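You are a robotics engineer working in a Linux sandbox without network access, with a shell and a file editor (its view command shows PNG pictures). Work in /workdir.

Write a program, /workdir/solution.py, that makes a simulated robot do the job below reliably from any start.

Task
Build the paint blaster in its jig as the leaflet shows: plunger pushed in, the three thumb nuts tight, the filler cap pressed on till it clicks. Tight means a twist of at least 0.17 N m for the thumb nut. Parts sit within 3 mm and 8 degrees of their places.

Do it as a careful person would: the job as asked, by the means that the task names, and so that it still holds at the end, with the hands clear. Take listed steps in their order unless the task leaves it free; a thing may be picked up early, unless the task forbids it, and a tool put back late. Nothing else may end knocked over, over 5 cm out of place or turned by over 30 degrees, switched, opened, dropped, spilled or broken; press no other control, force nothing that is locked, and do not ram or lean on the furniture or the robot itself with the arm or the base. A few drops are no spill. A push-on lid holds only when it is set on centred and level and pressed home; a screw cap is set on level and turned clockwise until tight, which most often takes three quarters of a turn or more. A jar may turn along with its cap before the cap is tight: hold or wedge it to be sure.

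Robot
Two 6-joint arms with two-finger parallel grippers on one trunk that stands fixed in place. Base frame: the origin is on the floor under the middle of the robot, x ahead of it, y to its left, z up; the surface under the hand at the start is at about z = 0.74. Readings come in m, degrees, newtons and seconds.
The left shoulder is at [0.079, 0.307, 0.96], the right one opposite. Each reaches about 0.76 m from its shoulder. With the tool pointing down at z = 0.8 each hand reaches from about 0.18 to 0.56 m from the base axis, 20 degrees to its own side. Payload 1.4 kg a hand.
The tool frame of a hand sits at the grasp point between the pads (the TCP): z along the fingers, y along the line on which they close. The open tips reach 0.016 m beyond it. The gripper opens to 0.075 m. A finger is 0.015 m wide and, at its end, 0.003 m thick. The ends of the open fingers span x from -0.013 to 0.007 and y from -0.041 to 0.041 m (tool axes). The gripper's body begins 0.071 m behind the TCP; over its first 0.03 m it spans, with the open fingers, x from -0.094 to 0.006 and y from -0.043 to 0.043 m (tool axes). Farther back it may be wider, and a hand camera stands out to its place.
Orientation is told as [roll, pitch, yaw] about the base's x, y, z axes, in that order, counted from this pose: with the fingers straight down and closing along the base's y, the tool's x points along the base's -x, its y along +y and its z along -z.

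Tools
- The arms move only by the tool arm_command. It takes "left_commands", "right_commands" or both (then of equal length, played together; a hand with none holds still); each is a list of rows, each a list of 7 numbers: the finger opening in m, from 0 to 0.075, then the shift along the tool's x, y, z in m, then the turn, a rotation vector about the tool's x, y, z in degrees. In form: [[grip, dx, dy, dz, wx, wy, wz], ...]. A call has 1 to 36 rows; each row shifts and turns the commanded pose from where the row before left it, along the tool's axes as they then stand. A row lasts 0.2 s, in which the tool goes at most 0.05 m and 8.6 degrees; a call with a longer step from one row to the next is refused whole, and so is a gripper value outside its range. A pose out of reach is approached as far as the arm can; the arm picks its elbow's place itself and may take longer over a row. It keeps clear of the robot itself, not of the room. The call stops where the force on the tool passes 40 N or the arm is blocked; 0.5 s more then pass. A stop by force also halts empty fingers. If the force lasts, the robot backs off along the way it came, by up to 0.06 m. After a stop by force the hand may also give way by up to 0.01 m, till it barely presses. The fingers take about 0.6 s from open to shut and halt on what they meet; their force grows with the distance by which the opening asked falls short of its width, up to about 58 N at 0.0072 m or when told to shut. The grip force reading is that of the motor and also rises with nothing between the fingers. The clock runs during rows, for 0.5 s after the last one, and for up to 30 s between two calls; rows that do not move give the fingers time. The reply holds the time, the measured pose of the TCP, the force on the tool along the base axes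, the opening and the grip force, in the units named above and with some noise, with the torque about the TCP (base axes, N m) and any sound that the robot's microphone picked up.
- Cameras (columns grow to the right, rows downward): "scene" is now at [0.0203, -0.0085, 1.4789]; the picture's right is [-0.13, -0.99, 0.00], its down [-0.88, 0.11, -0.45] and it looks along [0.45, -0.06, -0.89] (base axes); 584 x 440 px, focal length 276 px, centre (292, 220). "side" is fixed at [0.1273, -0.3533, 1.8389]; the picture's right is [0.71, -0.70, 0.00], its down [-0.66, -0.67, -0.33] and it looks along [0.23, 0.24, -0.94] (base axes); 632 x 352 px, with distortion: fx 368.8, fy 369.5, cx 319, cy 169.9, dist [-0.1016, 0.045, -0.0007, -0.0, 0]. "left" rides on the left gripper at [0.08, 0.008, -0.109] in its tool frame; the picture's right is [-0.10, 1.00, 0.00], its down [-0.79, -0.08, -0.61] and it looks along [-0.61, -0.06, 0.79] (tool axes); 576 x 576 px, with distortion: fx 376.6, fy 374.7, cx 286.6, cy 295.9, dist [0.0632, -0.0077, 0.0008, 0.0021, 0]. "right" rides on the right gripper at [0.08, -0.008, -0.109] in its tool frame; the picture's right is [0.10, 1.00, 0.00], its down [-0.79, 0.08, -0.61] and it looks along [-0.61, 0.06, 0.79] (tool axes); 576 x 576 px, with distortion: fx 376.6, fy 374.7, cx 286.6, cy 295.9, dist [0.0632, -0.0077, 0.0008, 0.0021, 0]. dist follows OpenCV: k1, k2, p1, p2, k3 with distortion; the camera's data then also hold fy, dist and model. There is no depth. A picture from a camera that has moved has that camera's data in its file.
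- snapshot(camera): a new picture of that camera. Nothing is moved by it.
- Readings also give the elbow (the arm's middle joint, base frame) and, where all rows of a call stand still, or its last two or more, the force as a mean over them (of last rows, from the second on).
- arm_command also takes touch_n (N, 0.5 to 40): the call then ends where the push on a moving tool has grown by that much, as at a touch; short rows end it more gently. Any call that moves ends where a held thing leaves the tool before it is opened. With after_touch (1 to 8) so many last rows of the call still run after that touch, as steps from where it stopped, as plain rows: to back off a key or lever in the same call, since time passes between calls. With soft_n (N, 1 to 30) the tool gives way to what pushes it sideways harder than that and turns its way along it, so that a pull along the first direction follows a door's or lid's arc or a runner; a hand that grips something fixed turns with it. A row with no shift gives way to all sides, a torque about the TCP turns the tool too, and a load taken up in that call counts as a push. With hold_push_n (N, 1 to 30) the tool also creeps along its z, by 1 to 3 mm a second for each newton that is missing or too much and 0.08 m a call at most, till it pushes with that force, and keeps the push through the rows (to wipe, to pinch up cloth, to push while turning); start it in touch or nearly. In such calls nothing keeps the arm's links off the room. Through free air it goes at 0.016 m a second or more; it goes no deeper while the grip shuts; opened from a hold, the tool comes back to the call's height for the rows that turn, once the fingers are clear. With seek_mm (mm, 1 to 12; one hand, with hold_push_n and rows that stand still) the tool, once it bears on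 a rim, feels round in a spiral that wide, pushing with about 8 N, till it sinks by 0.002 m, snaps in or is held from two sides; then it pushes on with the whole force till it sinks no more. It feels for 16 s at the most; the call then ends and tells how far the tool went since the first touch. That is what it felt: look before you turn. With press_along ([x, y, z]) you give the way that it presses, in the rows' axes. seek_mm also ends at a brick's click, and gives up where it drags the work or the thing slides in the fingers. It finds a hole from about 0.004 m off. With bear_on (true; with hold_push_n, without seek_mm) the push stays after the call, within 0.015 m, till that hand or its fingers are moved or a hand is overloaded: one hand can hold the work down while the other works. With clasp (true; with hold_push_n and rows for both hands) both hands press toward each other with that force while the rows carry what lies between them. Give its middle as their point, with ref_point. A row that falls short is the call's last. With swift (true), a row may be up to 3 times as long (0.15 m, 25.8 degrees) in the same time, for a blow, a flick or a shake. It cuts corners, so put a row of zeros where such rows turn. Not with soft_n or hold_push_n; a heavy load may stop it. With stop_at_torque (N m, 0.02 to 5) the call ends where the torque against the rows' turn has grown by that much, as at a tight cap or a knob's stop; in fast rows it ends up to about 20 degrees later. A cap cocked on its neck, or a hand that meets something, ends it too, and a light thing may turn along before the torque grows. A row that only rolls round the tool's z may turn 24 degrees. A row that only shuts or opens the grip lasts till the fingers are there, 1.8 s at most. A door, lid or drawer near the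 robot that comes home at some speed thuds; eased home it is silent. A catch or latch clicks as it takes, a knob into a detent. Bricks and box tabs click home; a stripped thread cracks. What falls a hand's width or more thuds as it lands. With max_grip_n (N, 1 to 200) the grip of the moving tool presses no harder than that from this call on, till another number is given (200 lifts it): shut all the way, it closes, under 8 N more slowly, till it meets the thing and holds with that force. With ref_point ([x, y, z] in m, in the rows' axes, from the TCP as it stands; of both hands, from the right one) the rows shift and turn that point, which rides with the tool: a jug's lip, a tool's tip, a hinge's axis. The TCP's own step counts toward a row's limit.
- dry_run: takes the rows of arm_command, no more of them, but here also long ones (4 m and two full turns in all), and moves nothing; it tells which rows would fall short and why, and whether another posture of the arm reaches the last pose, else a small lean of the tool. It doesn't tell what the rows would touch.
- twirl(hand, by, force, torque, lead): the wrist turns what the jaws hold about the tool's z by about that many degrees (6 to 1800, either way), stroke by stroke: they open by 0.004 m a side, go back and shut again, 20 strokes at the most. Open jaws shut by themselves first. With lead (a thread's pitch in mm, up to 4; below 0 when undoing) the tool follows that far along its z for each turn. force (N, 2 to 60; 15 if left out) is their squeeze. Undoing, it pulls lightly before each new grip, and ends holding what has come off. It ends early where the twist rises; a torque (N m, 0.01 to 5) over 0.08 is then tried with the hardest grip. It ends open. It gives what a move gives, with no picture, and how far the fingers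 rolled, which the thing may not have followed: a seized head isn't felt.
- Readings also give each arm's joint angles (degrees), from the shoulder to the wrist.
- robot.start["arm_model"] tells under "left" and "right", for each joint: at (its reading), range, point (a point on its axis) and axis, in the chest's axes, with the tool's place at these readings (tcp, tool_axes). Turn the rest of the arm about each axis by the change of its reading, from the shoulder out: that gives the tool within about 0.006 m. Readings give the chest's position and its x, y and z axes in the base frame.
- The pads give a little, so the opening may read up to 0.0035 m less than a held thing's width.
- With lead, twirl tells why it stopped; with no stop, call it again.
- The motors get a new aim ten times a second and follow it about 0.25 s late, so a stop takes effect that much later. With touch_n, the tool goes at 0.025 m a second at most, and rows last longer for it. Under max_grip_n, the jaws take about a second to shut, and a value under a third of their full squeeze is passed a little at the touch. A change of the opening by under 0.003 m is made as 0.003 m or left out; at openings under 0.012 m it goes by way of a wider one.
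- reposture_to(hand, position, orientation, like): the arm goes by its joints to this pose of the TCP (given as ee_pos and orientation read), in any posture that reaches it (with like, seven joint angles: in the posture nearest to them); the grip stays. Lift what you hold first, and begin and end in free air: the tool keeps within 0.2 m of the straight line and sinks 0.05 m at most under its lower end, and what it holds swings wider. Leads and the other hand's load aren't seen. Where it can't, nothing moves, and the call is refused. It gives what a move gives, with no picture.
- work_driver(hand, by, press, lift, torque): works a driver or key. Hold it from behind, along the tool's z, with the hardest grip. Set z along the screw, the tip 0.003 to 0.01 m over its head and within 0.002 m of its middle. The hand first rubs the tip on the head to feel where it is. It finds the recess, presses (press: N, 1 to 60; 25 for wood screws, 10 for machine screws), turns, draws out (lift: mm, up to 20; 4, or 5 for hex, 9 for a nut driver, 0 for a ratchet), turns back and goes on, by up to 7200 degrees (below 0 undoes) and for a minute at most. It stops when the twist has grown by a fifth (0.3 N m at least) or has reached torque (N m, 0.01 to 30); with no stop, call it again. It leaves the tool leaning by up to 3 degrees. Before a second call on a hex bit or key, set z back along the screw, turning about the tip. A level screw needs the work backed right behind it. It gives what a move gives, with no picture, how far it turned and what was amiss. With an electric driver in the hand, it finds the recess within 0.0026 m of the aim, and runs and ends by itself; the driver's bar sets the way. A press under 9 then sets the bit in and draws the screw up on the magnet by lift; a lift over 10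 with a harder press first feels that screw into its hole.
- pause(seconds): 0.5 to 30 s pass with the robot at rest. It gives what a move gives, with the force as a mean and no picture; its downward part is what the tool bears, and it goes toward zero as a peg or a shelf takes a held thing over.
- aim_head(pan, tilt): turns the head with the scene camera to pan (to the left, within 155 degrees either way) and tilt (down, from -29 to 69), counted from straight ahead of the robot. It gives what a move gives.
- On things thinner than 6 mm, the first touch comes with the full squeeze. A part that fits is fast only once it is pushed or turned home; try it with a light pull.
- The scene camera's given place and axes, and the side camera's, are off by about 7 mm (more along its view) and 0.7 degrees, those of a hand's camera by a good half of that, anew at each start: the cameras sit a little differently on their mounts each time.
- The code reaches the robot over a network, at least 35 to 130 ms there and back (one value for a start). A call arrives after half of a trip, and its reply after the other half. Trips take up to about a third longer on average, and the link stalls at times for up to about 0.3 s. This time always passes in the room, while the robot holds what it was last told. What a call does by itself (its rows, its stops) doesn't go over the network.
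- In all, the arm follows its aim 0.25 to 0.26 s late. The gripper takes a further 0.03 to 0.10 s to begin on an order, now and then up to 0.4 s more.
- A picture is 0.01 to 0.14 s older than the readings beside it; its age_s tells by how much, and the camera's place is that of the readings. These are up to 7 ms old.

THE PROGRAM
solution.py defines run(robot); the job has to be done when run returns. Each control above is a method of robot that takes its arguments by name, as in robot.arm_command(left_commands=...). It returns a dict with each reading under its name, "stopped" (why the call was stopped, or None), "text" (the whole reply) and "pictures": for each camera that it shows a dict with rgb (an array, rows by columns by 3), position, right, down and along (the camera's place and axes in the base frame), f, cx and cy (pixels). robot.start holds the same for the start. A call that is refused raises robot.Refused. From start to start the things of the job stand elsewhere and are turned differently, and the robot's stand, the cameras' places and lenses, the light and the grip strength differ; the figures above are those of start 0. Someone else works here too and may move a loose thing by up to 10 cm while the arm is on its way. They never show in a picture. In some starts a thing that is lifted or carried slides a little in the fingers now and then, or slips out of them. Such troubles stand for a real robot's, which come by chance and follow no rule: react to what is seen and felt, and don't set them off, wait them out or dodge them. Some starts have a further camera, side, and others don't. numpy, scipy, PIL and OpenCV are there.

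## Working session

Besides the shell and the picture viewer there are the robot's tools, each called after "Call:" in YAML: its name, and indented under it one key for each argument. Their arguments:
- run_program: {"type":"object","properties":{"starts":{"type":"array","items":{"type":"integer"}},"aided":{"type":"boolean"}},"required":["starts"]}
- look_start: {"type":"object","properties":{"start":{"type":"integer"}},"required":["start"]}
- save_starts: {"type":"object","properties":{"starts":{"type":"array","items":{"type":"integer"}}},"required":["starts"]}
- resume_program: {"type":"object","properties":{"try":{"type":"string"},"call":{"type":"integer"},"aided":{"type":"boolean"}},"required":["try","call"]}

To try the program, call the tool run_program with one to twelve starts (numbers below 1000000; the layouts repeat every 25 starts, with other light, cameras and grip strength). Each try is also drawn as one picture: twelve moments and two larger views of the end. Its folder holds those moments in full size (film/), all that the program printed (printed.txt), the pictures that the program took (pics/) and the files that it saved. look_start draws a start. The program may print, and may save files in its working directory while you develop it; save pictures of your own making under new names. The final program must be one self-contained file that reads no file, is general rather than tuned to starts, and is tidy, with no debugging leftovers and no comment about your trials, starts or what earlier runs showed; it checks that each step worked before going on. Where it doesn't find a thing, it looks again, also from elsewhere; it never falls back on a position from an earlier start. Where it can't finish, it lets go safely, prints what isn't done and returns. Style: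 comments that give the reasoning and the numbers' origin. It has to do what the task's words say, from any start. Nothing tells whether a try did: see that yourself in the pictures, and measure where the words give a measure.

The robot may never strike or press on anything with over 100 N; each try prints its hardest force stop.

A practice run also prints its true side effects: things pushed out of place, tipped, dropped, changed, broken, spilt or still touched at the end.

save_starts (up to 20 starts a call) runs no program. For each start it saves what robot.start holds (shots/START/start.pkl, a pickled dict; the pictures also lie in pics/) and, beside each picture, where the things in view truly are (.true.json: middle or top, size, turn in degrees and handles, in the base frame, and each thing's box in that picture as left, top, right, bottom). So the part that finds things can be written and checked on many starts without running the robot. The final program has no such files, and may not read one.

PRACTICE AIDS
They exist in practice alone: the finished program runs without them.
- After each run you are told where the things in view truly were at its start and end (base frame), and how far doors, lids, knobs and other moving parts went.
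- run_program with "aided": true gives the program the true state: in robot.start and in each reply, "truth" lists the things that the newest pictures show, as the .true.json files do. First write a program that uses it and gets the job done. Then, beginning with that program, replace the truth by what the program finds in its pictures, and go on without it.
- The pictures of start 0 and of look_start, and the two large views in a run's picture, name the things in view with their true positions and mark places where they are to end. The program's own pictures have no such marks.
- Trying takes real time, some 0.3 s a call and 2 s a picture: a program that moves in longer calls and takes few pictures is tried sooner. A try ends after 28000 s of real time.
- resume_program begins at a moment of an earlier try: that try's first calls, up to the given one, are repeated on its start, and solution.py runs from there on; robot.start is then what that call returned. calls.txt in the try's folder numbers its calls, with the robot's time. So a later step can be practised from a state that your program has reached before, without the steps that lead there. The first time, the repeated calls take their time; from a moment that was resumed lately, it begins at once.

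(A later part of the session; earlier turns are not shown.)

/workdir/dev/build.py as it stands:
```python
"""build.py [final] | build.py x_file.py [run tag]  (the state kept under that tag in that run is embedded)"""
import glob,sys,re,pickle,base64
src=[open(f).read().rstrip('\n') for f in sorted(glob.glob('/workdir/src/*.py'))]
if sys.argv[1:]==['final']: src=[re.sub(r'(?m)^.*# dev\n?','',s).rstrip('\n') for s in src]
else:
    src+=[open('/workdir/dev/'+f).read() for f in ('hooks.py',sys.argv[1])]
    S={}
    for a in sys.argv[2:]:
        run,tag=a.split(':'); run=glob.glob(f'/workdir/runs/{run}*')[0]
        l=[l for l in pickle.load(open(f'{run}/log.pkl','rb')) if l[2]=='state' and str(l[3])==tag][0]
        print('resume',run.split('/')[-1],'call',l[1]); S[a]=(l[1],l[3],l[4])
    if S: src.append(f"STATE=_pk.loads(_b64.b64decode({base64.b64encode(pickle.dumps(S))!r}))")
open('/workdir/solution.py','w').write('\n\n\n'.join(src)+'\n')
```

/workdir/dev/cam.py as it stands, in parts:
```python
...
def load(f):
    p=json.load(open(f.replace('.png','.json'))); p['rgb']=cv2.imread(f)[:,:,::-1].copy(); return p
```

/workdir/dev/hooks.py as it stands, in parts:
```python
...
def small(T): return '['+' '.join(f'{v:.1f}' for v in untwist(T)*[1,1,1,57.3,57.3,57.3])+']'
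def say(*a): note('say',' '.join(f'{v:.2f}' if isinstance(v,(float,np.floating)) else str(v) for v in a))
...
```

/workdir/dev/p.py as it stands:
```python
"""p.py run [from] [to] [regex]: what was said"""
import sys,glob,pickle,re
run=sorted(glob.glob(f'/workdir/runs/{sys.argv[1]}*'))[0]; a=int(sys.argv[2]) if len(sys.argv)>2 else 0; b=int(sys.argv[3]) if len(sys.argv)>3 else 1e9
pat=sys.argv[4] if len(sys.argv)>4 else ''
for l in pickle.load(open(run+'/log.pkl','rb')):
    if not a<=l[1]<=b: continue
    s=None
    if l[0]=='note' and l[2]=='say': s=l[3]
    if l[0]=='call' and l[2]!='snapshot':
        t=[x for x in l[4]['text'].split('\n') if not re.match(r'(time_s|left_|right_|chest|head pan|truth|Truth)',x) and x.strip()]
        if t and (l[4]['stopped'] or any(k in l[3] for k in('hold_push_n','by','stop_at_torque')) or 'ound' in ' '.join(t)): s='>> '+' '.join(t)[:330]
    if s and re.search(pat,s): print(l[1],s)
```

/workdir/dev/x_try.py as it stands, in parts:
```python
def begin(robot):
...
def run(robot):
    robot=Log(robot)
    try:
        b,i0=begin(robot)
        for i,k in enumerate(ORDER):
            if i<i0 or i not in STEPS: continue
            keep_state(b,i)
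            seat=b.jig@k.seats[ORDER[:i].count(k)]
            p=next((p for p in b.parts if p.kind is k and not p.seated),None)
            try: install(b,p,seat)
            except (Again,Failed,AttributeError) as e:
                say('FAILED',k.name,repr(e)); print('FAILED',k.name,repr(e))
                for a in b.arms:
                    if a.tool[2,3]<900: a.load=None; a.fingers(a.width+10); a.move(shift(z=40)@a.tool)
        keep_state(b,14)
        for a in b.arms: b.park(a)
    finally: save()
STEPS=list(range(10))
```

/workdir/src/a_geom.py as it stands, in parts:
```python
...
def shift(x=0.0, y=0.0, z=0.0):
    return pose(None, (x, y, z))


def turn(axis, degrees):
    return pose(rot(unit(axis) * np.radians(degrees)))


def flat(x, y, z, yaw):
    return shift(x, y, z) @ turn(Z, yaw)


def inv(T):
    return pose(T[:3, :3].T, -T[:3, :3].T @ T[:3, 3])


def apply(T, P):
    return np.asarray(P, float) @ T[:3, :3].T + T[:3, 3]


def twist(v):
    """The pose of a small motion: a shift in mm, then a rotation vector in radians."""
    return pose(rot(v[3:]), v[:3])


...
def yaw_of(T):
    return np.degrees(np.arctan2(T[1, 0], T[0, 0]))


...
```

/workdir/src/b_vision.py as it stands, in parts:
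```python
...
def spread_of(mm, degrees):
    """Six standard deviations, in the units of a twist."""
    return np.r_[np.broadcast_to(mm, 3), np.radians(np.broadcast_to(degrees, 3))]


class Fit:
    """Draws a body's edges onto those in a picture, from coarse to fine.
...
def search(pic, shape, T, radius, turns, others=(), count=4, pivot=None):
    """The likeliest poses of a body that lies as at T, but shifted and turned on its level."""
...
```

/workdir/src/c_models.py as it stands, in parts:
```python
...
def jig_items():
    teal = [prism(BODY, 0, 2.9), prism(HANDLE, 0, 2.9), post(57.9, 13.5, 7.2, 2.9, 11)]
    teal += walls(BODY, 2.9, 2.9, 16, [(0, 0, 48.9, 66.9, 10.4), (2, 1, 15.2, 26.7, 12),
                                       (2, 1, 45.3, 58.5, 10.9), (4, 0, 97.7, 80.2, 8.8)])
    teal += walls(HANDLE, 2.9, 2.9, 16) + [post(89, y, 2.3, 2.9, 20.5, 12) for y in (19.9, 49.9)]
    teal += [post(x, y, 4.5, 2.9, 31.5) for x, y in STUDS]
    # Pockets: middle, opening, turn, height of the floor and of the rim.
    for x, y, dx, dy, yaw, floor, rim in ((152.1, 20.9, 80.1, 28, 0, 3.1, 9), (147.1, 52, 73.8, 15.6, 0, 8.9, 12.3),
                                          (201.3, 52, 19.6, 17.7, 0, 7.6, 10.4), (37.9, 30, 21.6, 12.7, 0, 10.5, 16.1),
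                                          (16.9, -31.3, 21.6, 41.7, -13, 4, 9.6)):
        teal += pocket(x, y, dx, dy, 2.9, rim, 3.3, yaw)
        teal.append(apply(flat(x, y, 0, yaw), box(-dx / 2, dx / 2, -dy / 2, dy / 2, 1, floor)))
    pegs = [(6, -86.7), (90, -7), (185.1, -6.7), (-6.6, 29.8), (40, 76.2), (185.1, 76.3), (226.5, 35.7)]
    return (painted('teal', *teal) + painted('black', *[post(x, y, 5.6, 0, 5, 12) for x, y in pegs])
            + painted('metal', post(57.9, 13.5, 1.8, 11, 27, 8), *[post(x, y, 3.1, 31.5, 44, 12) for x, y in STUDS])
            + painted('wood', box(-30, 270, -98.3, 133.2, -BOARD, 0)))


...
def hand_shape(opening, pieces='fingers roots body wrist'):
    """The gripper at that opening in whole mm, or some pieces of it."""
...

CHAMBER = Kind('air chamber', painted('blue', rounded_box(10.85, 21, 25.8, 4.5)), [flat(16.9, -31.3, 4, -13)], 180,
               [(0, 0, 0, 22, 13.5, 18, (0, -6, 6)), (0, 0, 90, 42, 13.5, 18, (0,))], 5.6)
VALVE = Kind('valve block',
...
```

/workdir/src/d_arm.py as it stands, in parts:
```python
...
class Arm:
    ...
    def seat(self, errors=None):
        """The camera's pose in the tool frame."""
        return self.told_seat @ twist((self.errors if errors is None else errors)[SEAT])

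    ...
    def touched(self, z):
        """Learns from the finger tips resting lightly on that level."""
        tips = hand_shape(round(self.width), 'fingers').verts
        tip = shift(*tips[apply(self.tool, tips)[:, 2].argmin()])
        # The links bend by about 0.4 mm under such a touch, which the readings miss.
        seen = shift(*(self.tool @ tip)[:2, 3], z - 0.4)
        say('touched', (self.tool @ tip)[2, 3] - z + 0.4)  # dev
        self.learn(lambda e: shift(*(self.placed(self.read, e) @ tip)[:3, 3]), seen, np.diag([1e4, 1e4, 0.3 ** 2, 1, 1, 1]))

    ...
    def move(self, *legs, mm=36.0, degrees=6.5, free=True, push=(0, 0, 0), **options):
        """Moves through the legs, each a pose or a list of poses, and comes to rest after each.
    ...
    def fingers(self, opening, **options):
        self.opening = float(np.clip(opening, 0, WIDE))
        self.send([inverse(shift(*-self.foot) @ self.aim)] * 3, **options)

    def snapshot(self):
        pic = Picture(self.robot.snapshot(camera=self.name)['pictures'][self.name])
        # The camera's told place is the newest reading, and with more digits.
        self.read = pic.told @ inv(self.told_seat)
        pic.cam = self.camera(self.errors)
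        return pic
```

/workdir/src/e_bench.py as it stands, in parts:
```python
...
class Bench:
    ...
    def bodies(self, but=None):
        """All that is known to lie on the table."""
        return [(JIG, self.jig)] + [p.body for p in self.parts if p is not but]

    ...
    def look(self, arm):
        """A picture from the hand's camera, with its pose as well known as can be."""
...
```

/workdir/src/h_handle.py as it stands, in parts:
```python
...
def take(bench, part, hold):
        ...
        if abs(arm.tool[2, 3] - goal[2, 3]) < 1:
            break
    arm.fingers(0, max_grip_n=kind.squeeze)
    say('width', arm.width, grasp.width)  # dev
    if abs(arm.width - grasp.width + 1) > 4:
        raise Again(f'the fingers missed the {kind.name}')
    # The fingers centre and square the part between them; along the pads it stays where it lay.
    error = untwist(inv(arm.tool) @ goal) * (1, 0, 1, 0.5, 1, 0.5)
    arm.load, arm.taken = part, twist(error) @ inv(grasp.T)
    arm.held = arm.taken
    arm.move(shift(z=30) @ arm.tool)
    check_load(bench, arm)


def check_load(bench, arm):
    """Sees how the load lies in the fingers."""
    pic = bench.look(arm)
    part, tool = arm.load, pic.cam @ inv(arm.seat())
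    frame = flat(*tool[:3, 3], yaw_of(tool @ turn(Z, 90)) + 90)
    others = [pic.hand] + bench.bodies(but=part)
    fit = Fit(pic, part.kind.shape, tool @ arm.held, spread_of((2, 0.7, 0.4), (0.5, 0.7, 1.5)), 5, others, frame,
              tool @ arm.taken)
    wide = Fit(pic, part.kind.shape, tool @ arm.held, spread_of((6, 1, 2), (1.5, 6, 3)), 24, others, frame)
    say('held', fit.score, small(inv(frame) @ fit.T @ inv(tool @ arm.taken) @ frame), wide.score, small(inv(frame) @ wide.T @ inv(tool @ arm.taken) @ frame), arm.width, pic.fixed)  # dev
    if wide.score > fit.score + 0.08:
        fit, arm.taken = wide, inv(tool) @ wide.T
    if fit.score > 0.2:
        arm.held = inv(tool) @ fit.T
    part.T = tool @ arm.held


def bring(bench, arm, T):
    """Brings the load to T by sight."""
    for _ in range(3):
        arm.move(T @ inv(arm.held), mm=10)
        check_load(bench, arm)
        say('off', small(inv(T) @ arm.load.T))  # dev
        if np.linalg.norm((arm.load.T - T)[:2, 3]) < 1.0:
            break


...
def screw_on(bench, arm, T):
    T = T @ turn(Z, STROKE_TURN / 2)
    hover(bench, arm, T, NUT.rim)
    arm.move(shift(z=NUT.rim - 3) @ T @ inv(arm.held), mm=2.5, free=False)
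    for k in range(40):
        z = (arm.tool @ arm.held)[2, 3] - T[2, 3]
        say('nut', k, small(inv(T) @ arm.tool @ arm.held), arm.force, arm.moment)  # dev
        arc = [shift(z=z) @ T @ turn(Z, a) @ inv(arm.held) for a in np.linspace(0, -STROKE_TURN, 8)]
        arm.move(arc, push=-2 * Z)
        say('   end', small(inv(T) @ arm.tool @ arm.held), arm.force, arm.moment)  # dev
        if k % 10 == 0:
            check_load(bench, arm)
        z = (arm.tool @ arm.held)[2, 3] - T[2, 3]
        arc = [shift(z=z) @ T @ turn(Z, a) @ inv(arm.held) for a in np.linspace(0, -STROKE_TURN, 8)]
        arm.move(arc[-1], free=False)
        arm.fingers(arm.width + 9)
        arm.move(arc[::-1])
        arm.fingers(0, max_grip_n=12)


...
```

View /workdir/tmp/a.png

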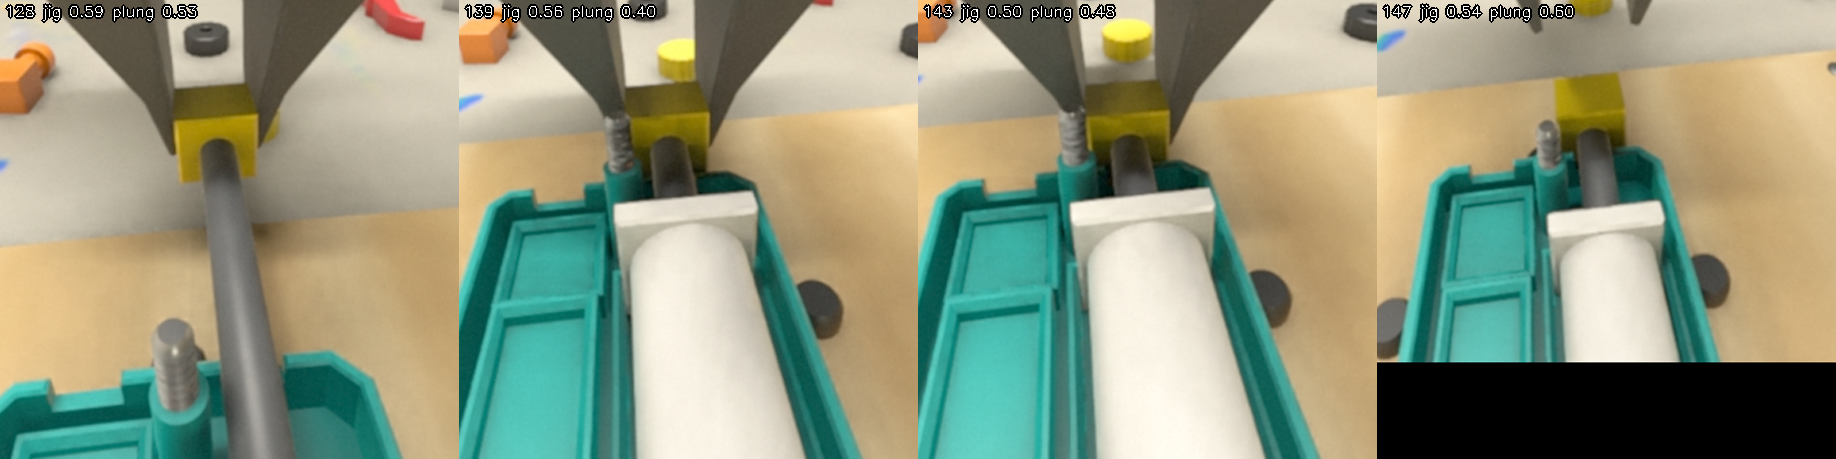

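View /workdir/tmp/leaf1.png

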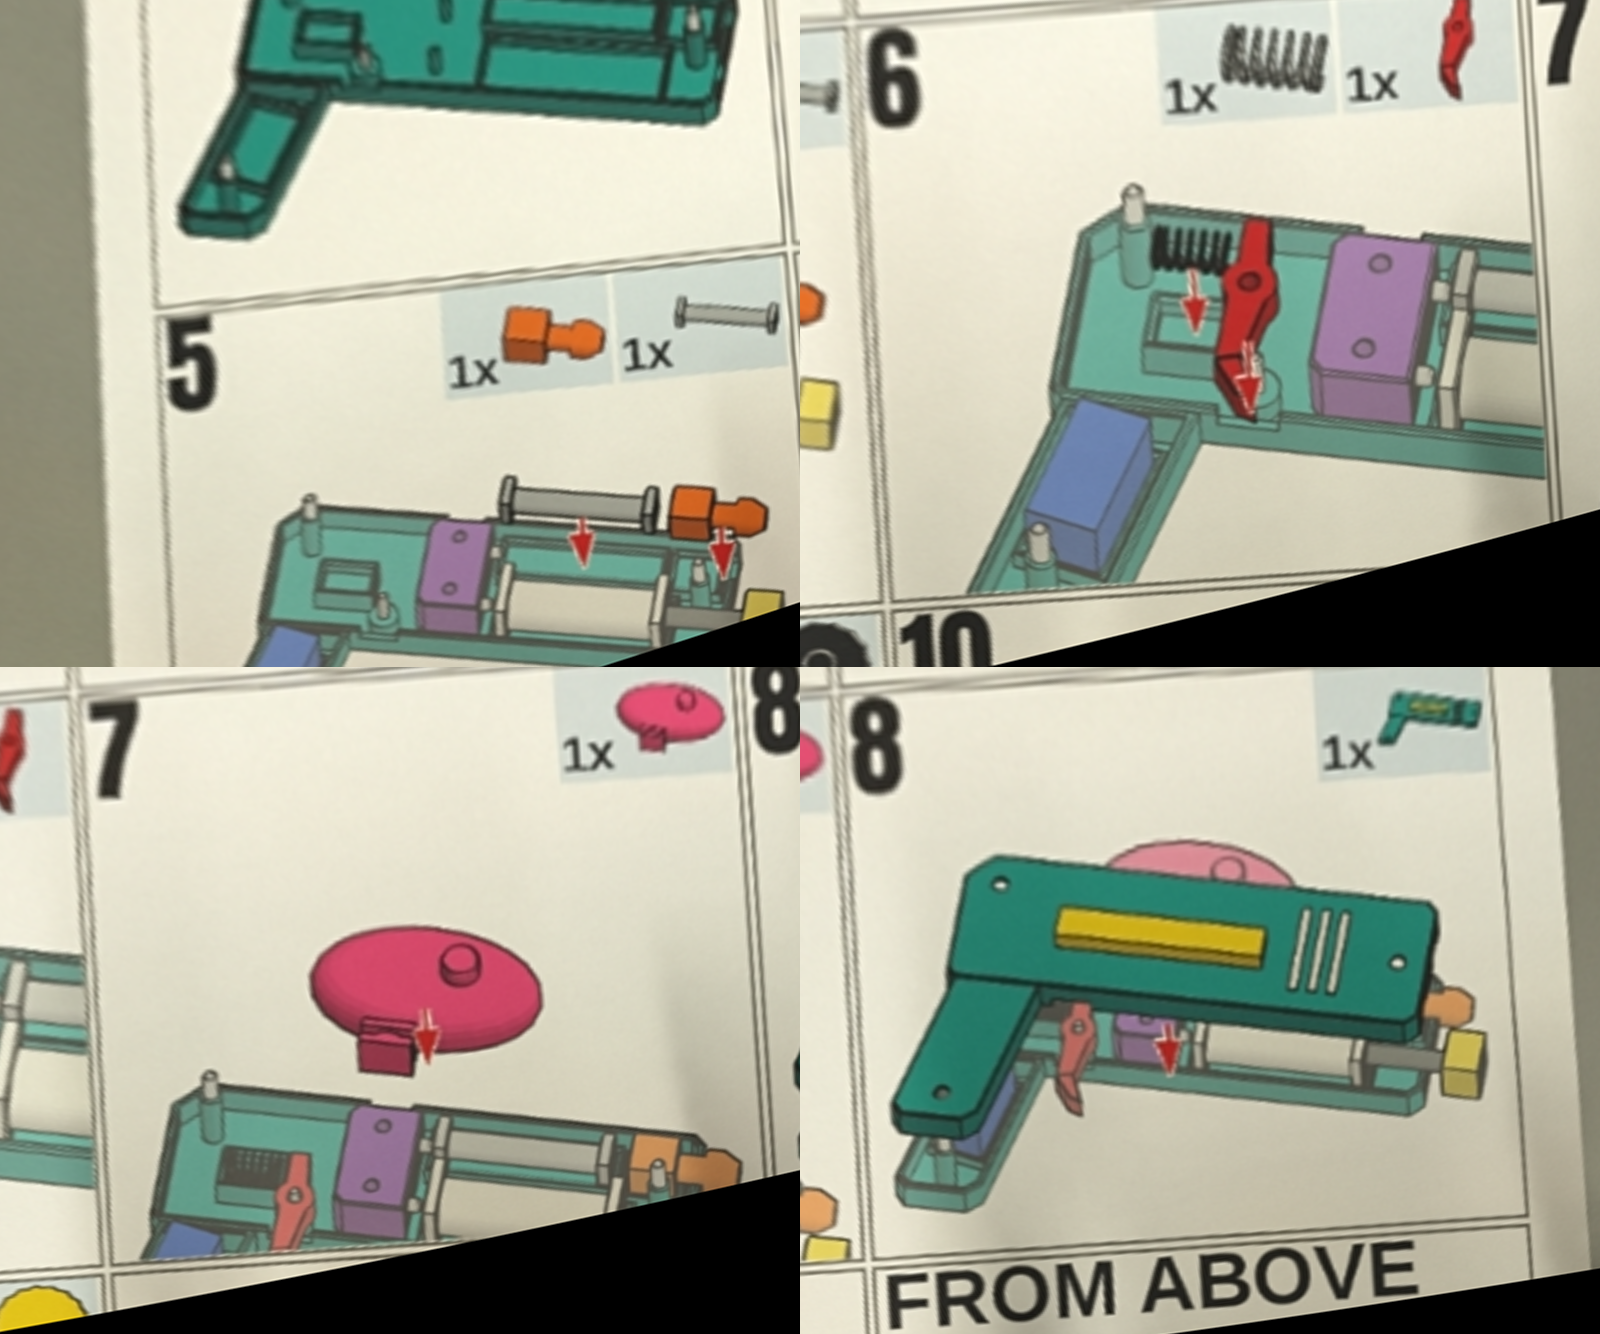

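View /workdir/tmp/leaf2.png

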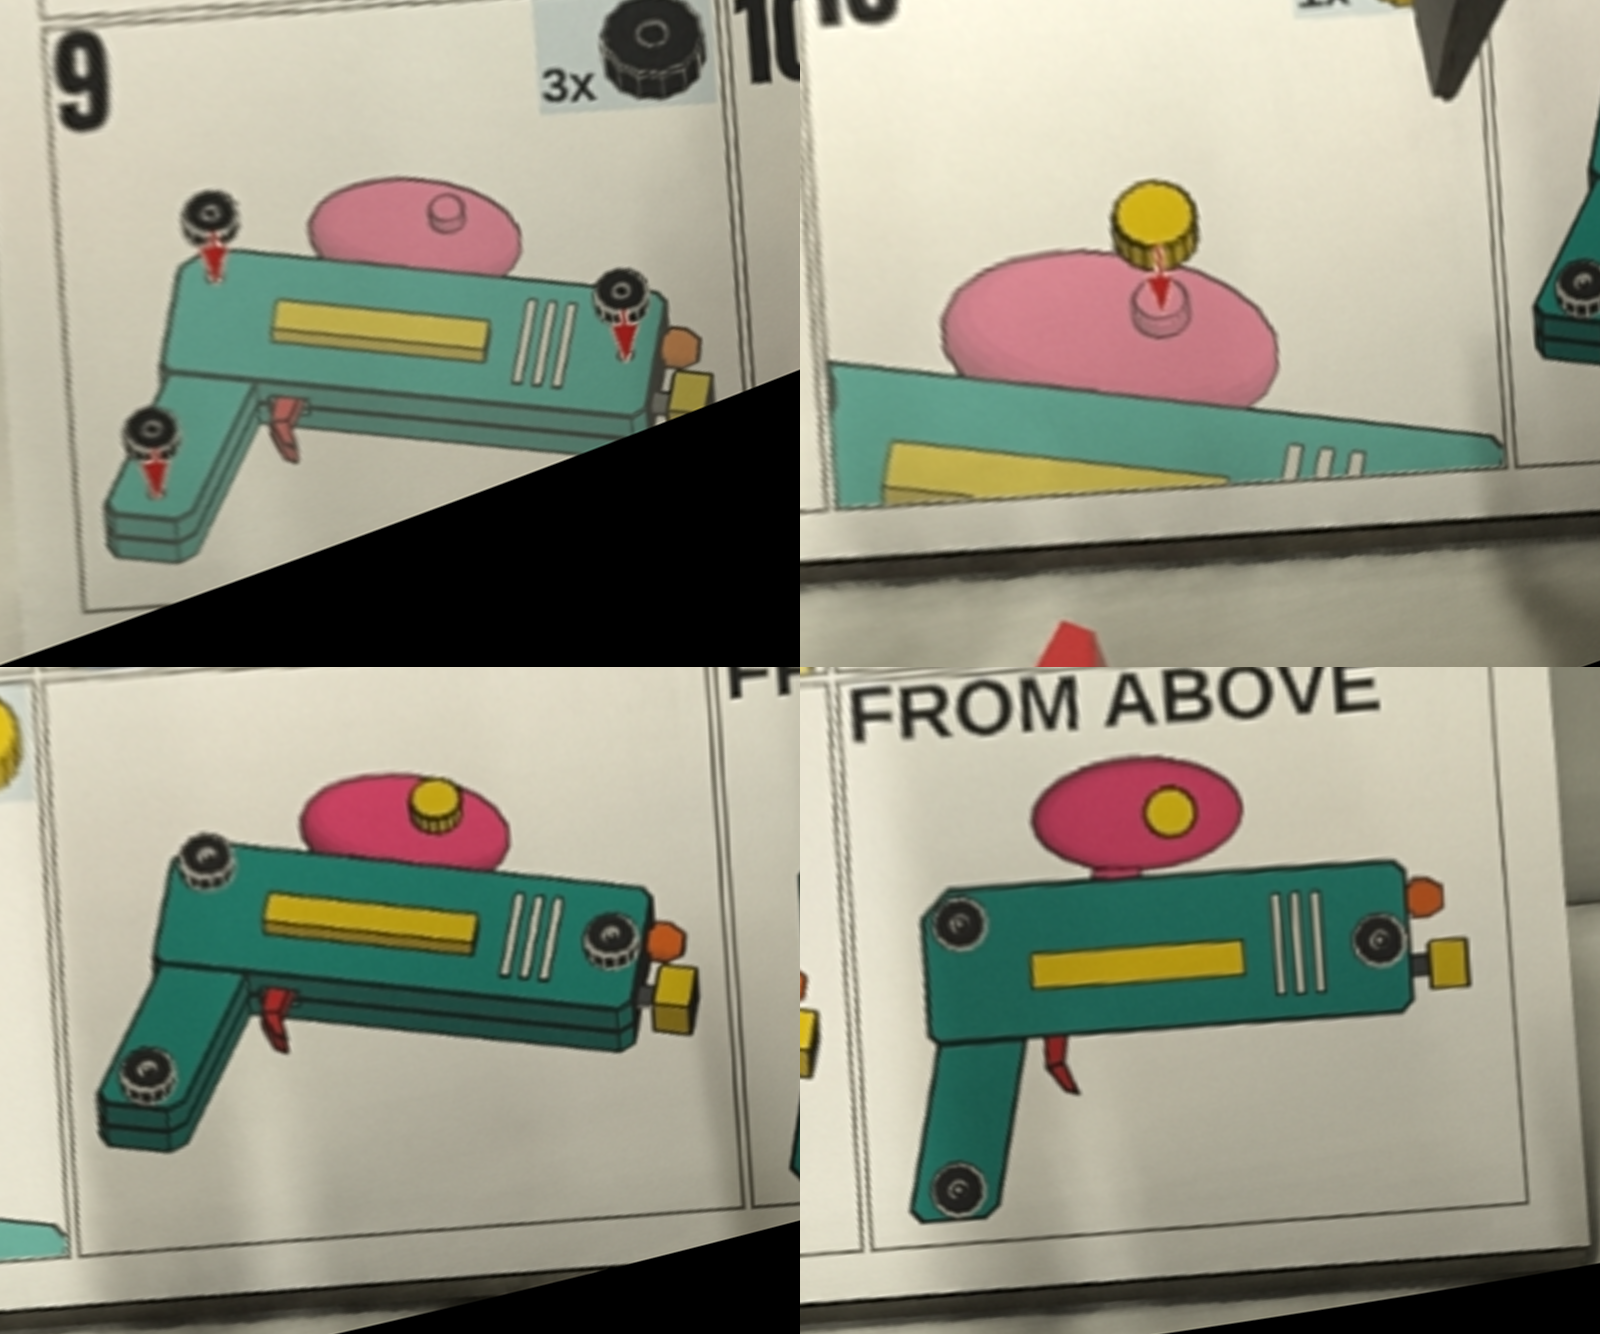

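```bash
cd /workdir/dev; cat > tr.py <<'E'
"""tr.py run from to regex: true poses in the blaster's frame at the snapshots"""
import sys,glob,pickle,re,numpy as np
run=sorted(glob.glob(f'/workdir/runs/{sys.argv[1]}*'))[0]; a,b=int(sys.argv[2]),int(sys.argv[3]); S=None
for l in pickle.load(open(run+'/log.pkl','rb')):
    if l[0]!='call' or not l[4].get('truth'): continue
    for x in l[4]['truth']:
        if 'shell' in x['name'] and S is None: S=np.array(x['centre'])*1000
    if a<=l[1]<=b and l[2]=='snapshot':
        o=[f"{x['name'].split()[-1]} ({S[1]+103.5-x['centre'][1]*1000:.1f} {x['centre'][0]*1000-S[0]-5:.1f} {x['centre'][2]*1000-748:.1f} y{x['yaw']+90:.0f} t{x['tilt']:.0f})" for x in l[4]['truth'] if re.search(sys.argv[4],x['name'])]
        print(l[1],' '.join(o))
E
python tr.py 019 120 160 'plunger$|cylinder|shell'; python tr.py 019 185 200 'spring'; python tr.py 019 295 320 'cover|tank'; python - <<'E'
import pickle,re
for l in pickle.load(open('/workdir/runs/019_start13/log.pkl','rb')):
    if l[0]=='call' and re.search('click|thud|sound|heard|micro',l[4]['text']): print(l[1],[x for x in l[4]['text'].split('\n') if re.search('click|thud|sound|heard|micro',x)])
    if l[0]=='call' and l[1]==139: print([x for x in l[4]['truth'] if 'plunger' in x['name']])
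E
```

```text
120 cylinder (150.5 22.0 17.0 y0 t0) plunger (-93.5 184.0 29.0 y2 t4) shell (102.5 -5.0 23.0 y0 t0)
122 cylinder (150.5 22.0 17.0 y0 t0) plunger (238.5 21.0 43.0 y0 t1) shell (102.5 -5.0 23.0 y0 t0)
124 cylinder (150.5 22.0 17.0 y0 t0) plunger (240.5 23.0 25.0 y1 t3) shell (102.5 -5.0 23.0 y0 t0)
126 cylinder (150.5 22.0 17.0 y0 t0) plunger (243.5 20.0 26.0 y0 t3) shell (102.5 -5.0 23.0 y0 t0)
128 cylinder (150.5 22.0 17.0 y0 t0) plunger (241.5 23.0 23.0 y0 t3) shell (102.5 -5.0 23.0 y0 t0)
139 cylinder (150.5 22.0 18.0 y0 t2) plunger (192.5 22.0 21.0 y0 t3) shell (102.5 -5.0 23.0 y0 t0)
143 cylinder (149.5 21.0 18.0 y-1 t1) plunger (192.5 20.0 19.0 y-2 t0) shell (102.5 -5.0 23.0 y0 t0)
147 cylinder (150.5 21.0 17.0 y-1 t0) plunger (192.5 20.0 17.0 y-2 t2) shell (102.5 -5.0 23.0 y0 t0)
151 cylinder (150.5 21.0 17.0 y-1 t0) plunger (192.5 20.0 17.0 y-2 t2) shell (102.5 -5.0 23.0 y0 t0)
153 cylinder (150.5 21.0 17.0 y-1 t0) plunger (192.5 20.0 17.0 y-2 t2) shell (102.5 -5.0 23.0 y0 t0)
159 cylinder (150.5 21.0 17.0 y-1 t0) plunger (192.5 20.0 17.0 y-2 t2) shell (102.5 -5.0 23.0 y0 t0)
187 spring (-78.5 63.0 28.0 y-7 t0)
189 spring (37.5 28.0 50.0 y2 t13)
191 spring (37.5 32.0 30.0 y3 t12)
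195 spring (37.5 31.0 17.0 y0 t12)
199 spring (37.5 30.0 17.0 y0 t4)
295 tank (97.5 94.0 21.0 y2 t0) cover (-242.5 -90.0 31.0 y-25 t0)
297 tank (97.5 94.0 21.0 y2 t0) cover (100.5 -5.0 65.0 y0 t1)
299 tank (97.5 94.0 21.0 y2 t0) cover (101.5 -3.0 45.0 y0 t1)
301 tank (97.5 94.0 21.0 y2 t0) cover (102.5 -3.0 47.0 y0 t0)
303 tank (97.5 94.0 21.0 y2 t0) cover (102.5 -5.0 49.0 y0 t0)
310 tank (99.5 94.0 21.0 y1 t0) cover (102.5 -4.0 31.0 y0 t0)
314 tank (99.5 94.0 21.0 y1 t0) cover (102.5 -4.0 31.0 y0 t0)
[{'name': 'blaster plunger', 'centre': [0.402, -0.023, 0.769], 'size': [0.096, 0.022, 0.022], 'yaw': -90.0, 'tilt': 3, 'foot_top_z': [0.755, 0.782]}]
```

```bash
cd /workdir; cat > dev/ed.py <<'E'
def sub(f,a,b):
    f='/workdir/'+(f if '/' in f else 'src/'+f); s=open(f).read(); assert s.count(a)==1,(f,a,s.count(a)); open(f,'w').write(s.replace(a,b))
def between(f,a,b,new):
    """replaces from the start of a up to the start of b (None: the end)"""
    f='/workdir/'+(f if '/' in f else 'src/'+f); s=open(f).read(); assert s.count(a)==1,(f,a,s.count(a)); i=s.index(a); j=len(s) if b is None else s.index(b,i+1)
    open(f,'w').write(s[:i]+new+s[j:])
E
cd dev; python - <<'E'
from ed import *
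between('d_arm.py',"        tips = hand_shape(round(self.width), 'fingers').verts","        say('touched'",'''        tips = np.array([(x, y * self.width, 16) for x in (-11, 7) for y in (-0.5, 0.5)])
        tip = shift(*tips[apply(self.tool, tips)[:, 2].argmin()])
        # The tips are felt about half a mm before they are seen to touch.
        seen = shift(*(self.tool @ tip)[:2, 3], z + 0.5)
''')
sub('d_arm.py','[2, 3] - z + 0.4)  # dev','[2, 3] - z - 0.5)  # dev')
between('h_handle.py','def check_load','def bring','''def check_load(bench, arm, fresh=False):
    """Sees how the load lies in the fingers.

    One camera can't tell a shift along its line of sight, so the height and the pitch are kept
    as they were on the table. Later views replace the first only if the load has plainly slid.
    """
    pic = bench.look(arm)
    part, tool = arm.load, pic.cam @ inv(arm.seat())
    frame = flat(*tool[:3, 3], yaw_of(tool @ turn(Z, 90)) + 90)
    others = [pic.hand] + bench.bodies(but=part)
    near, wide = (Fit(pic, part.kind.shape, tool @ arm.held, spread_of((mm, 0.7, 0.03), (0.3, 0.05, 1.5)), reach, others, frame)
                  for mm, reach in ((1.5, 3.5), (6, 16)))
    say('held', near.score, small(inv(frame) @ near.T @ inv(tool @ arm.held) @ frame), wide.score, small(inv(frame) @ wide.T @ inv(tool @ arm.held) @ frame), arm.width, pic.fixed)  # dev
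    fit = wide if wide.score > near.score + 0.1 else near
    if fit.score > 0.3 and (fresh or fit is wide):
        arm.held = inv(tool) @ fit.T
    part.T = tool @ arm.held


''')
sub('h_handle.py','''    arm.load, arm.taken = part, twist(error) @ inv(grasp.T)
    arm.held = arm.taken
    arm.move(shift(z=30) @ arm.tool)
    check_load(bench, arm)''','''    arm.load, arm.held = part, twist(error) @ inv(grasp.T)
    arm.move(shift(z=30) @ arm.tool)
    check_load(bench, arm, fresh=True)''')
sub('h_handle.py','range(40)','range(24)')
sub('h_handle.py','if k % 10 == 0:\n            check_load(bench, arm)','if k % 3 == 0:\n            arm.snapshot()')
sub('c_models.py','flat(16.9, -31.3, 4, -13)','flat(16.9, -31.3, 3, -13)')
sub('c_models.py','(16.9, -31.3, 21.6, 41.7, -13, 4, 9.6)','(16.9, -31.3, 21.6, 41.7, -13, 3.1, 9.6)')
sub('c_models.py','(0, 0, 90, 42, 13.5, 18, (0,))], 5.6)','(0, 0, 90, 42, 14.5, 19, (0,))], 6.6)')
sub('c_models.py','(0, 0, 0, 22, 13.5, 18, (0, -6, 6))','(0, 0, 0, 22, 14.5, 19, (0, -6, 6))')
sub('dev/x_try.py','STEPS=list(range(10))','STEPS=[11,13]')
sub('dev/x_try.py','b,i0=begin(robot)','b,i0=begin(robot); i0=10 if i0==14 else i0')
E
cd ..; python dev/build.py x_try.py 019:14
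```

```text
resume 019_start13 call 314
```

Call:
resume_program:
  try: "019_start13"
  call: 314
  aided: true

```text
start 13: the program ran to its end; ended at 1053 s after 182 calls; force stops 0; side effects: none; picture: runs/020_start13/film.png
truly, at the start (base frame, m): pump cylinder middle [0.403, -0.362, 0.754], turned 110.0 degrees; blaster plunger middle [0.561, 0.262, 0.749], turned -85.0 degrees; valve block middle [0.578, -0.181, 0.753], turned 136.0 degrees; blaster barrel middle [0.226, -0.29, 0.748], turned -133.0 degrees; nozzle middle [0.485, -0.207, 0.749], turned -100.0 degrees; blaster trigger middle [0.294, -0.26, 0.746], turned 180.0 degrees; trigger spring middle [0.442, 0.249, 0.746], turned -97.0 degrees; air chamber middle [0.253, -0.021, 0.753], turned -119.0 degrees; blaster tank middle [0.571, 0.131, 0.761], turned 155.0 degrees; blaster cover middle [0.288, 0.412, 0.754], turned -115.0 degrees; filler cap middle [0.386, -0.159, 0.746], turned -28.0 degrees; thumb nut middle [0.571, 0.027, 0.745], turned -149.0 degrees; thumb nut middle [0.398, -0.239, 0.745], turned -64.0 degrees; thumb nut middle [0.267, -0.158, 0.745], turned -144.0 degrees; studded blaster shell middle [0.375, 0.066, 0.771], turned -90.0 degrees
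truly, at the end (base frame, m): pump cylinder middle [0.401, 0.018, 0.765], turned -90.0 degrees; blaster plunger middle [0.401, -0.025, 0.765], turned -90.0 degrees; valve block middle [0.415, 0.078, 0.763], turned -90.0 degrees; blaster barrel middle [0.226, -0.29, 0.748], turned -133.0 degrees; nozzle middle [0.433, -0.044, 0.765], turned -89.0 degrees; blaster trigger middle [0.384, 0.111, 0.765], turned -90.0 degrees; air chamber middle [0.349, 0.152, 0.764], turned -103.0 degrees; blaster tank middle [0.474, 0.071, 0.769], turned -88.0 degrees; blaster cover middle [0.375, 0.066, 0.779], turned -90.0 degrees; filler cap middle [0.479, 0.056, 0.788], turned -91.0 degrees; thumb nut middle [0.414, -0.036, 0.79], turned 80.0 degrees; thumb nut middle [0.398, -0.239, 0.745], turned -64.0 degrees; thumb nut middle [0.267, -0.158, 0.745], turned -144.0 degrees; plunger rest middle [0.5, 0.415, 0.745], turned -90.0 degrees
calls 496 cpu 11
```

```bash
cd /workdir; python dev/p.py 020 | grep -vE '^[0-9]+ (F|at|take) ' | cut -c1-150; python dev/tr.py 020 0 999 'nut|cap' | cut -c1-200
```

```text
314 PLAN thumb nut left 28 True
319 touched 0.17
323 width 23.80 23.40
325 held 0.64 [-2.2 -0.2 0.0 0.0 0.0 -0.1] 0.64 [-2.2 -0.2 0.0 0.0 0.0 -0.1] 23.80 True
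327 held 0.63 [0.0 0.0 0.0 0.0 0.0 -0.1] 0.63 [0.0 0.0 0.0 0.0 0.0 -0.1] 23.80 True
329 held 0.55 [0.0 0.0 0.0 0.0 0.0 -0.1] 0.54 [0.0 0.0 0.0 0.0 0.0 -0.1] 23.80 True
329 off [0.6 2.0 2.3 -0.0 -0.1 0.2]
331 held 0.50 [-0.0 -0.0 0.0 0.0 0.0 -0.2] 0.50 [-0.0 -0.0 0.0 0.0 0.0 -0.2] 23.80 True
331 off [-0.1 1.4 -0.5 0.2 0.4 -0.1]
333 held 0.54 [-0.0 -0.1 0.0 0.0 0.0 -0.2] 0.54 [-0.0 -0.1 0.0 0.0 0.0 -0.2] 23.80 True
333 off [1.1 1.0 0.5 0.2 -0.0 0.2]
334 nut 0 [1.5 0.6 11.5 0.2 -0.3 0.1] [0.1 0.3 1.3] [ 0.06 -0.01  0.01]
335    end [-0.0 -2.6 8.0 -0.6 -0.3 -49.9] [-2.1  1.2  0.1] [-0.02 -0.05  0.08]
340 nut 1 [1.3 -0.5 9.5 0.3 -0.3 -0.2] [-0.6 -0.2  0.2] [ 0.01  0.02 -0.02]
341    end [0.7 -2.2 9.2 -0.9 -0.5 -49.9] [ 1.8 -0.9  2.1] [0.04 0.05 0.03]
345 nut 2 [-1.6 -0.3 6.2 -0.1 0.3 0.1] [ 0.   0.7 -0.3] [-0.02 -0.02  0.04]
346    end [-0.7 -1.3 5.6 -0.4 -0.1 -49.8] [ 2.7 -0.8  1.8] [-0.06  0.01 -0.06]
350 nut 3 [0.5 -0.4 5.7 0.3 -0.1 0.1] [1.  0.  1.1] [0.   0.03 0.01]
351    end [0.3 -2.5 5.9 -0.5 -0.4 -49.9] [ 3.8 -2.8  0.6] [-0.04  0.01  0.  ]
356 nut 4 [0.2 0.9 5.6 -0.2 -0.0 0.1] [ 0.1 -0.5 -0.1] [-0.01 -0.03  0.01]
357    end [0.3 -1.0 5.6 -0.3 -0.2 -50.0] [ 1.5 -1.6  1.9] [-0.02  0.01  0.06]
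361 nut 5 [-0.2 -0.4 5.8 0.2 0.1 0.1] [ 1.3 -0.5 -0.2] [-0.01  0.02  0.  ]
362    end [-0.2 -2.7 5.1 -0.6 -0.4 -49.7] [-2.6  1.2  1.7] [-0.06 -0.04 -0.01]
366 nut 6 [1.4 -0.0 6.9 -0.0 -0.3 -0.0] [-0.2  0.1  1. ] [ 0.04  0.01 -0.02]
367    end [0.4 -1.4 6.3 -0.9 -0.6 -49.9] [ 2.  -0.6  3. ] [-0.03  0.05  0.04]
372 nut 7 [-0.5 0.9 4.5 -0.1 -0.1 0.1] [ 0.7 -0.4 -0.4] [ 0.01 -0.04 -0.01]
373    end [-0.3 -0.9 4.2 -0.2 -0.2 -50.1] [-2.1  1.4  0.2] [-0.1  -0.05  0.01]
377 nut 8 [0.2 -0.9 3.3 -0.1 0.0 0.0] [0.6 0.2 0.1] [ 0.    0.04 -0.01]
378    end [-0.4 -2.8 2.8 -0.6 -0.2 -49.8] [-3.6  3.3  0.3] [-0.15 -0.04  0.  ]
382 nut 9 [-0.5 0.3 3.5 -0.1 -0.1 0.3] [-1.3  0.7  0.5] [ 0.   -0.02  0.03]
383    end [-0.0 -1.6 3.6 -0.3 0.0 -50.2] [ 5.2 -3.4  0.8] [-0.01  0.05  0.06]
388 nut 10 [-0.1 -0.3 2.6 -0.1 0.4 0.2] [-0.2  1.  -0.2] [-0.02 -0.03  0.  ]
389    end [-0.2 -1.4 2.3 -0.5 -0.1 -49.9] [ 2.  -1.2  1.7] [0.   0.01 0.02]
393 nut 11 [0.2 -0.4 3.5 -0.2 -0.0 0.2] [0.2 0.5 0.2] [ 0.    0.01 -0.02]
394    end [-0.4 -0.1 3.5 -0.4 -0.3 -49.6] [ 3.7 -3.   0.9] [0.06 0.04 0.06]
398 nut 12 [0.2 1.3 4.0 0.2 -0.1 -0.0] [-0.4 -0.3  0.7] [ 0.01  0.05 -0.04]
399    end [-0.1 -1.9 3.1 -0.5 0.1 -49.7] [-4.3  3.1 -0.1] [-0.16 -0.18  0.02]
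404 nut 13 [1.4 -0.4 4.1 0.2 -0.3 0.1] [-0.4 -0.1 -0.2] [0.02 0.   0.03]
405    end [0.2 -1.8 3.6 -0.6 -0.6 -49.8] [ 0.1 -1.   1.4] [-0.01  0.02  0.02]
409 nut 14 [0.3 0.5 4.6 -0.0 -0.3 -0.0] [-0.5  1.  -0.1] [ 0.   -0.04 -0.07]
410    end [0.2 -1.3 4.3 -0.6 -0.5 -49.8] [ 1.  -0.9  2.3] [0.04 0.08 0.  ]
414 nut 15 [-0.7 0.5 2.9 -0.1 0.0 0.0] [-1.3 -0.3  0.8] [-0.05 -0.03 -0.03]
415    end [-0.8 -0.9 2.9 -0.2 0.1 -49.9] [ 0.8 -0.5  0.6] [-0.02 -0.04  0.02]
420 nut 16 [-1.0 0.2 1.8 0.1 0.2 0.2] [ 0.7 -0.8  0.7] [0.05 0.   0.02]
421    end [-0.8 -1.1 1.0 -0.4 -0.4 -49.7] [-0.5  0.9  1.1] [0.06 0.07 0.04]
425 nut 17 [0.9 -0.1 2.4 -0.1 -0.4 0.0] [ 0.7 -0.3  0.1] [0.   0.02 0.02]
426    end [1.2 -3.0 2.5 -0.3 -0.3 -49.9] [ 3.8 -4.5  1.4] [-0.01  0.18  0.06]
430 nut 18 [-0.0 -0.2 1.5 0.0 0.0 0.1] [-0.4  0.3  0.4] [0.02 0.01 0.  ]
431    end [-0.7 -1.9 1.2 -0.3 -0.3 -49.8] [ 0.6 -1.7 -0.3] [-0.04  0.1   0.04]
436 nut 19 [-0.3 -0.3 1.2 0.2 0.0 0.1] [-0.8  0.  -0.8] [0.02 0.04 0.03]
437    end [-0.7 -1.8 0.9 -0.4 -0.2 -49.8] [-1.1  1.   0.3] [-0.06  0.01 -0.02]
441 nut 20 [0.3 0.7 0.9 -0.1 -0.2 0.0] [ 0.  -0.6 -0.5] [0.03 0.01 0.  ]
442    end [-0.8 0.3 0.9 0.0 0.1 -49.3] [-0.5 -0.9  1.1] [ 0.02 -0.01  0.06]
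446 nut 21 [-0.6 -0.2 1.0 -0.1 0.0 0.0] [ 0.3 -0.1  0.4] [ 0.02 -0.03  0.  ]
447    end [-0.5 -0.3 0.7 -0.1 -0.1 -49.7] [ 0.3 -0.5  1.5] [0.04 0.03 0.05]
452 nut 22 [1.1 -0.4 0.7 0.0 -0.4 -0.1] [-0.6  1.7 -0.1] [-0.04 -0.03 -0.01]
453    end [-0.1 -2.5 1.0 -0.2 -0.1 -49.7] [ 2.4 -1.4 -0.8] [-0.1  -0.01 -0.02]
457 nut 23 [-0.4 -0.6 1.0 -0.1 -0.1 0.1] [ 0.3 -0.7  1.1] [0.01 0.03 0.01]
458    end [-0.4 0.5 1.2 -0.2 0.1 -49.5] [ 0.1 -1.   1.7] [ 0.04 -0.01  0.05]
463 held 0.13 [-1.5 -0.6 0.0 -0.0 -0.0 0.3] 0.45 [-9.8 0.5 0.0 0.0 0.0 -0.6] 24.10 True
463 pressed [9.6 3.9 0.2 -0.2 0.1 24.3]
467 RESULT thumb nut 0.38 [5.8 1.8 0.3 1.4 -4.2 -0.6]
467 PLAN filler cap left 28 True
472 touched 1.01
474 width 22.70 22.60
476 held 0.50 [-0.6 0.1 0.0 0.0 0.0 0.1] 0.50 [-0.6 0.1 0.0 0.0 0.0 0.1] 22.70 True
478 held 0.58 [0.0 0.0 0.0 0.0 0.0 0.2] 0.58 [0.0 0.0 0.0 0.0 0.0 0.2] 22.70 True
480 held 0.48 [0.2 -0.0 0.0 -0.0 0.0 -0.0] 0.48 [0.2 -0.0 0.0 -0.0 0.0 -0.0] 22.70 True
480 off [1.3 0.0 -0.7 -0.2 -0.2 -0.2]
482 held 0.55 [0.0 -0.0 0.0 0.0 0.0 -0.1] 0.55 [0.0 -0.0 0.0 -0.0 0.0 -0.1] 22.70 True
482 off [0.4 0.7 -2.1 -0.1 0.0 0.1]
483 down [0.9 0.1 7.4 -0.0 -0.1 -0.2] [-0.8  1.1 -1.8]
484 down [0.2 -0.1 3.0 -0.2 0.0 -0.0] [-0.9  0.   0.3]
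485 press 5 [-1.3 -1.3 0.7 -0.4 0.7 0.1] [ 0.4 -0.3  3.4]
486 press 10 [-3.2 -1.5 -0.9 -0.5 0.9 0.0] [-0.9  0.   8.4]
487 press 15 [-4.0 -3.1 -2.2 -0.9 1.1 0.3] [-0.4 -0.7 12.1]
488 press 20 [-4.2 -3.9 -4.6 -0.9 1.3 0.1] [-0.4  0.1 16. ]
489 press 25 [-3.9 -6.4 -6.9 -1.4 1.5 -0.1] [-1.   0.  22.1]
490 press 30 [-6.0 -6.7 -10.7 -1.8 1.9 0.2] [ 1.1 -1.7 26. ]
491 held 0.07 [0.2 0.1 -0.0 0.0 -0.0 -0.1] 0.23 [-4.2 0.3 0.0 0.0 0.0 -0.2] 22.70 False
491 pressed [-5.7 -6.3 -10.5 -1.6 1.9 0.2]
495 RESULT filler cap 0.60 [-1.2 -0.2 0.1 -0.1 -0.4 1.2]
316 cap (329.5 6.0 -2.0 y62 t0) nut (143.5 191.0 -3.0 y-59 t0) nut (409.5 18.0 -3.0 y26 t0) nut (328.5 -113.0 -3.0 y-54 t0)
318 cap (329.5 6.0 -2.0 y62 t0) nut (143.5 191.0 -3.0 y-59 t0) nut (409.5 18.0 -3.0 y26 t0) nut (328.5 -113.0 -3.0 y-54 t0)
325 cap (329.5 6.0 -2.0 y62 t0) nut (144.5 190.0 26.0 y-59 t0) nut (409.5 18.0 -3.0 y26 t0) nut (328.5 -113.0 -3.0 y-54 t0)
327 cap (329.5 6.0 -2.0 y62 t0) nut (205.5 34.0 75.0 y-83 t0) nut (409.5 18.0 -3.0 y26 t0) nut (328.5 -113.0 -3.0 y-54 t0)
329 cap (329.5 6.0 -2.0 y62 t0) nut (205.5 36.0 55.0 y-83 t0) nut (409.5 18.0 -3.0 y26 t0) nut (328.5 -113.0 -3.0 y-54 t0)
331 cap (329.5 6.0 -2.0 y62 t0) nut (205.5 35.0 52.0 y-83 t0) nut (409.5 18.0 -3.0 y26 t0) nut (328.5 -113.0 -3.0 y-54 t0)
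333 cap (329.5 6.0 -2.0 y62 t0) nut (206.5 36.0 53.0 y-83 t0) nut (409.5 18.0 -3.0 y26 t0) nut (328.5 -113.0 -3.0 y-54 t0)
336 cap (329.5 6.0 -2.0 y62 t0) nut (205.5 33.0 46.0 y226 t0) nut (409.5 18.0 -3.0 y26 t0) nut (328.5 -113.0 -3.0 y-54 t0)
352 cap (329.5 6.0 -2.0 y62 t0) nut (205.5 33.0 45.0 y78 t0) nut (409.5 18.0 -3.0 y26 t0) nut (328.5 -113.0 -3.0 y-54 t0)
368 cap (329.5 6.0 -2.0 y62 t0) nut (206.5 34.0 45.0 y-71 t0) nut (409.5 18.0 -3.0 y26 t0) nut (328.5 -113.0 -3.0 y-54 t0)
384 cap (329.5 6.0 -2.0 y62 t0) nut (206.5 33.0 44.0 y140 t0) nut (409.5 18.0 -3.0 y26 t0) nut (328.5 -113.0 -3.0 y-54 t0)
400 cap (329.5 6.0 -2.0 y62 t0) nut (205.5 35.0 44.0 y-8 t0) nut (409.5 18.0 -3.0 y26 t0) nut (328.5 -113.0 -3.0 y-54 t0)
416 cap (329.5 6.0 -2.0 y62 t0) nut (205.5 34.0 44.0 y203 t0) nut (409.5 18.0 -3.0 y26 t0) nut (328.5 -113.0 -3.0 y-54 t0)
432 cap (329.5 6.0 -2.0 y62 t0) nut (205.5 33.0 43.0 y55 t0) nut (409.5 18.0 -3.0 y26 t0) nut (328.5 -113.0 -3.0 y-54 t0)
448 cap (329.5 6.0 -2.0 y62 t0) nut (207.5 34.0 43.0 y268 t0) nut (409.5 18.0 -3.0 y26 t0) nut (328.5 -113.0 -3.0 y-54 t0)
463 cap (329.5 6.0 -2.0 y62 t0) nut (207.5 34.0 42.0 y169 t0) nut (409.5 18.0 -3.0 y26 t0) nut (328.5 -113.0 -3.0 y-54 t0)
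467 cap (329.5 6.0 -2.0 y62 t0) nut (207.5 34.0 42.0 y169 t0) nut (409.5 18.0 -3.0 y26 t0) nut (328.5 -113.0 -3.0 y-54 t0)
469 cap (329.5 6.0 -2.0 y62 t0) nut (207.5 34.0 42.0 y169 t0) nut (409.5 18.0 -3.0 y26 t0) nut (328.5 -113.0 -3.0 y-54 t0)
471 cap (329.5 6.0 -2.0 y62 t0) nut (207.5 34.0 42.0 y169 t0) nut (409.5 18.0 -3.0 y26 t0) nut (328.5 -113.0 -3.0 y-54 t0)
476 cap (329.5 6.0 32.0 y62 t0) nut (207.5 34.0 42.0 y169 t0) nut (409.5 18.0 -3.0 y26 t0) nut (328.5 -113.0 -3.0 y-54 t0)
478 cap (114.5 101.0 77.0 y-2 t0) nut (207.5 34.0 42.0 y169 t0) nut (409.5 18.0 -3.0 y26 t0) nut (328.5 -113.0 -3.0 y-54 t0)
480 cap (116.5 99.0 51.0 y-3 t0) nut (207.5 34.0 42.0 y169 t0) nut (409.5 18.0 -3.0 y26 t0) nut (328.5 -113.0 -3.0 y-54 t0)
482 cap (115.5 100.0 50.0 y-2 t0) nut (207.5 34.0 42.0 y169 t0) nut (409.5 18.0 -3.0 y26 t0) nut (328.5 -113.0 -3.0 y-54 t0)
491 cap (114.5 99.0 40.0 y-1 t0) nut (206.5 34.0 42.0 y170 t0) nut (409.5 18.0 -3.0 y26 t0) nut (328.5 -113.0 -3.0 y-54 t0)
495 cap (114.5 99.0 40.0 y-1 t0) nut (206.5 34.0 42.0 y170 t0) nut (409.5 18.0 -3.0 y26 t0) nut (328.5 -113.0 -3.0 y-54 t0)
```

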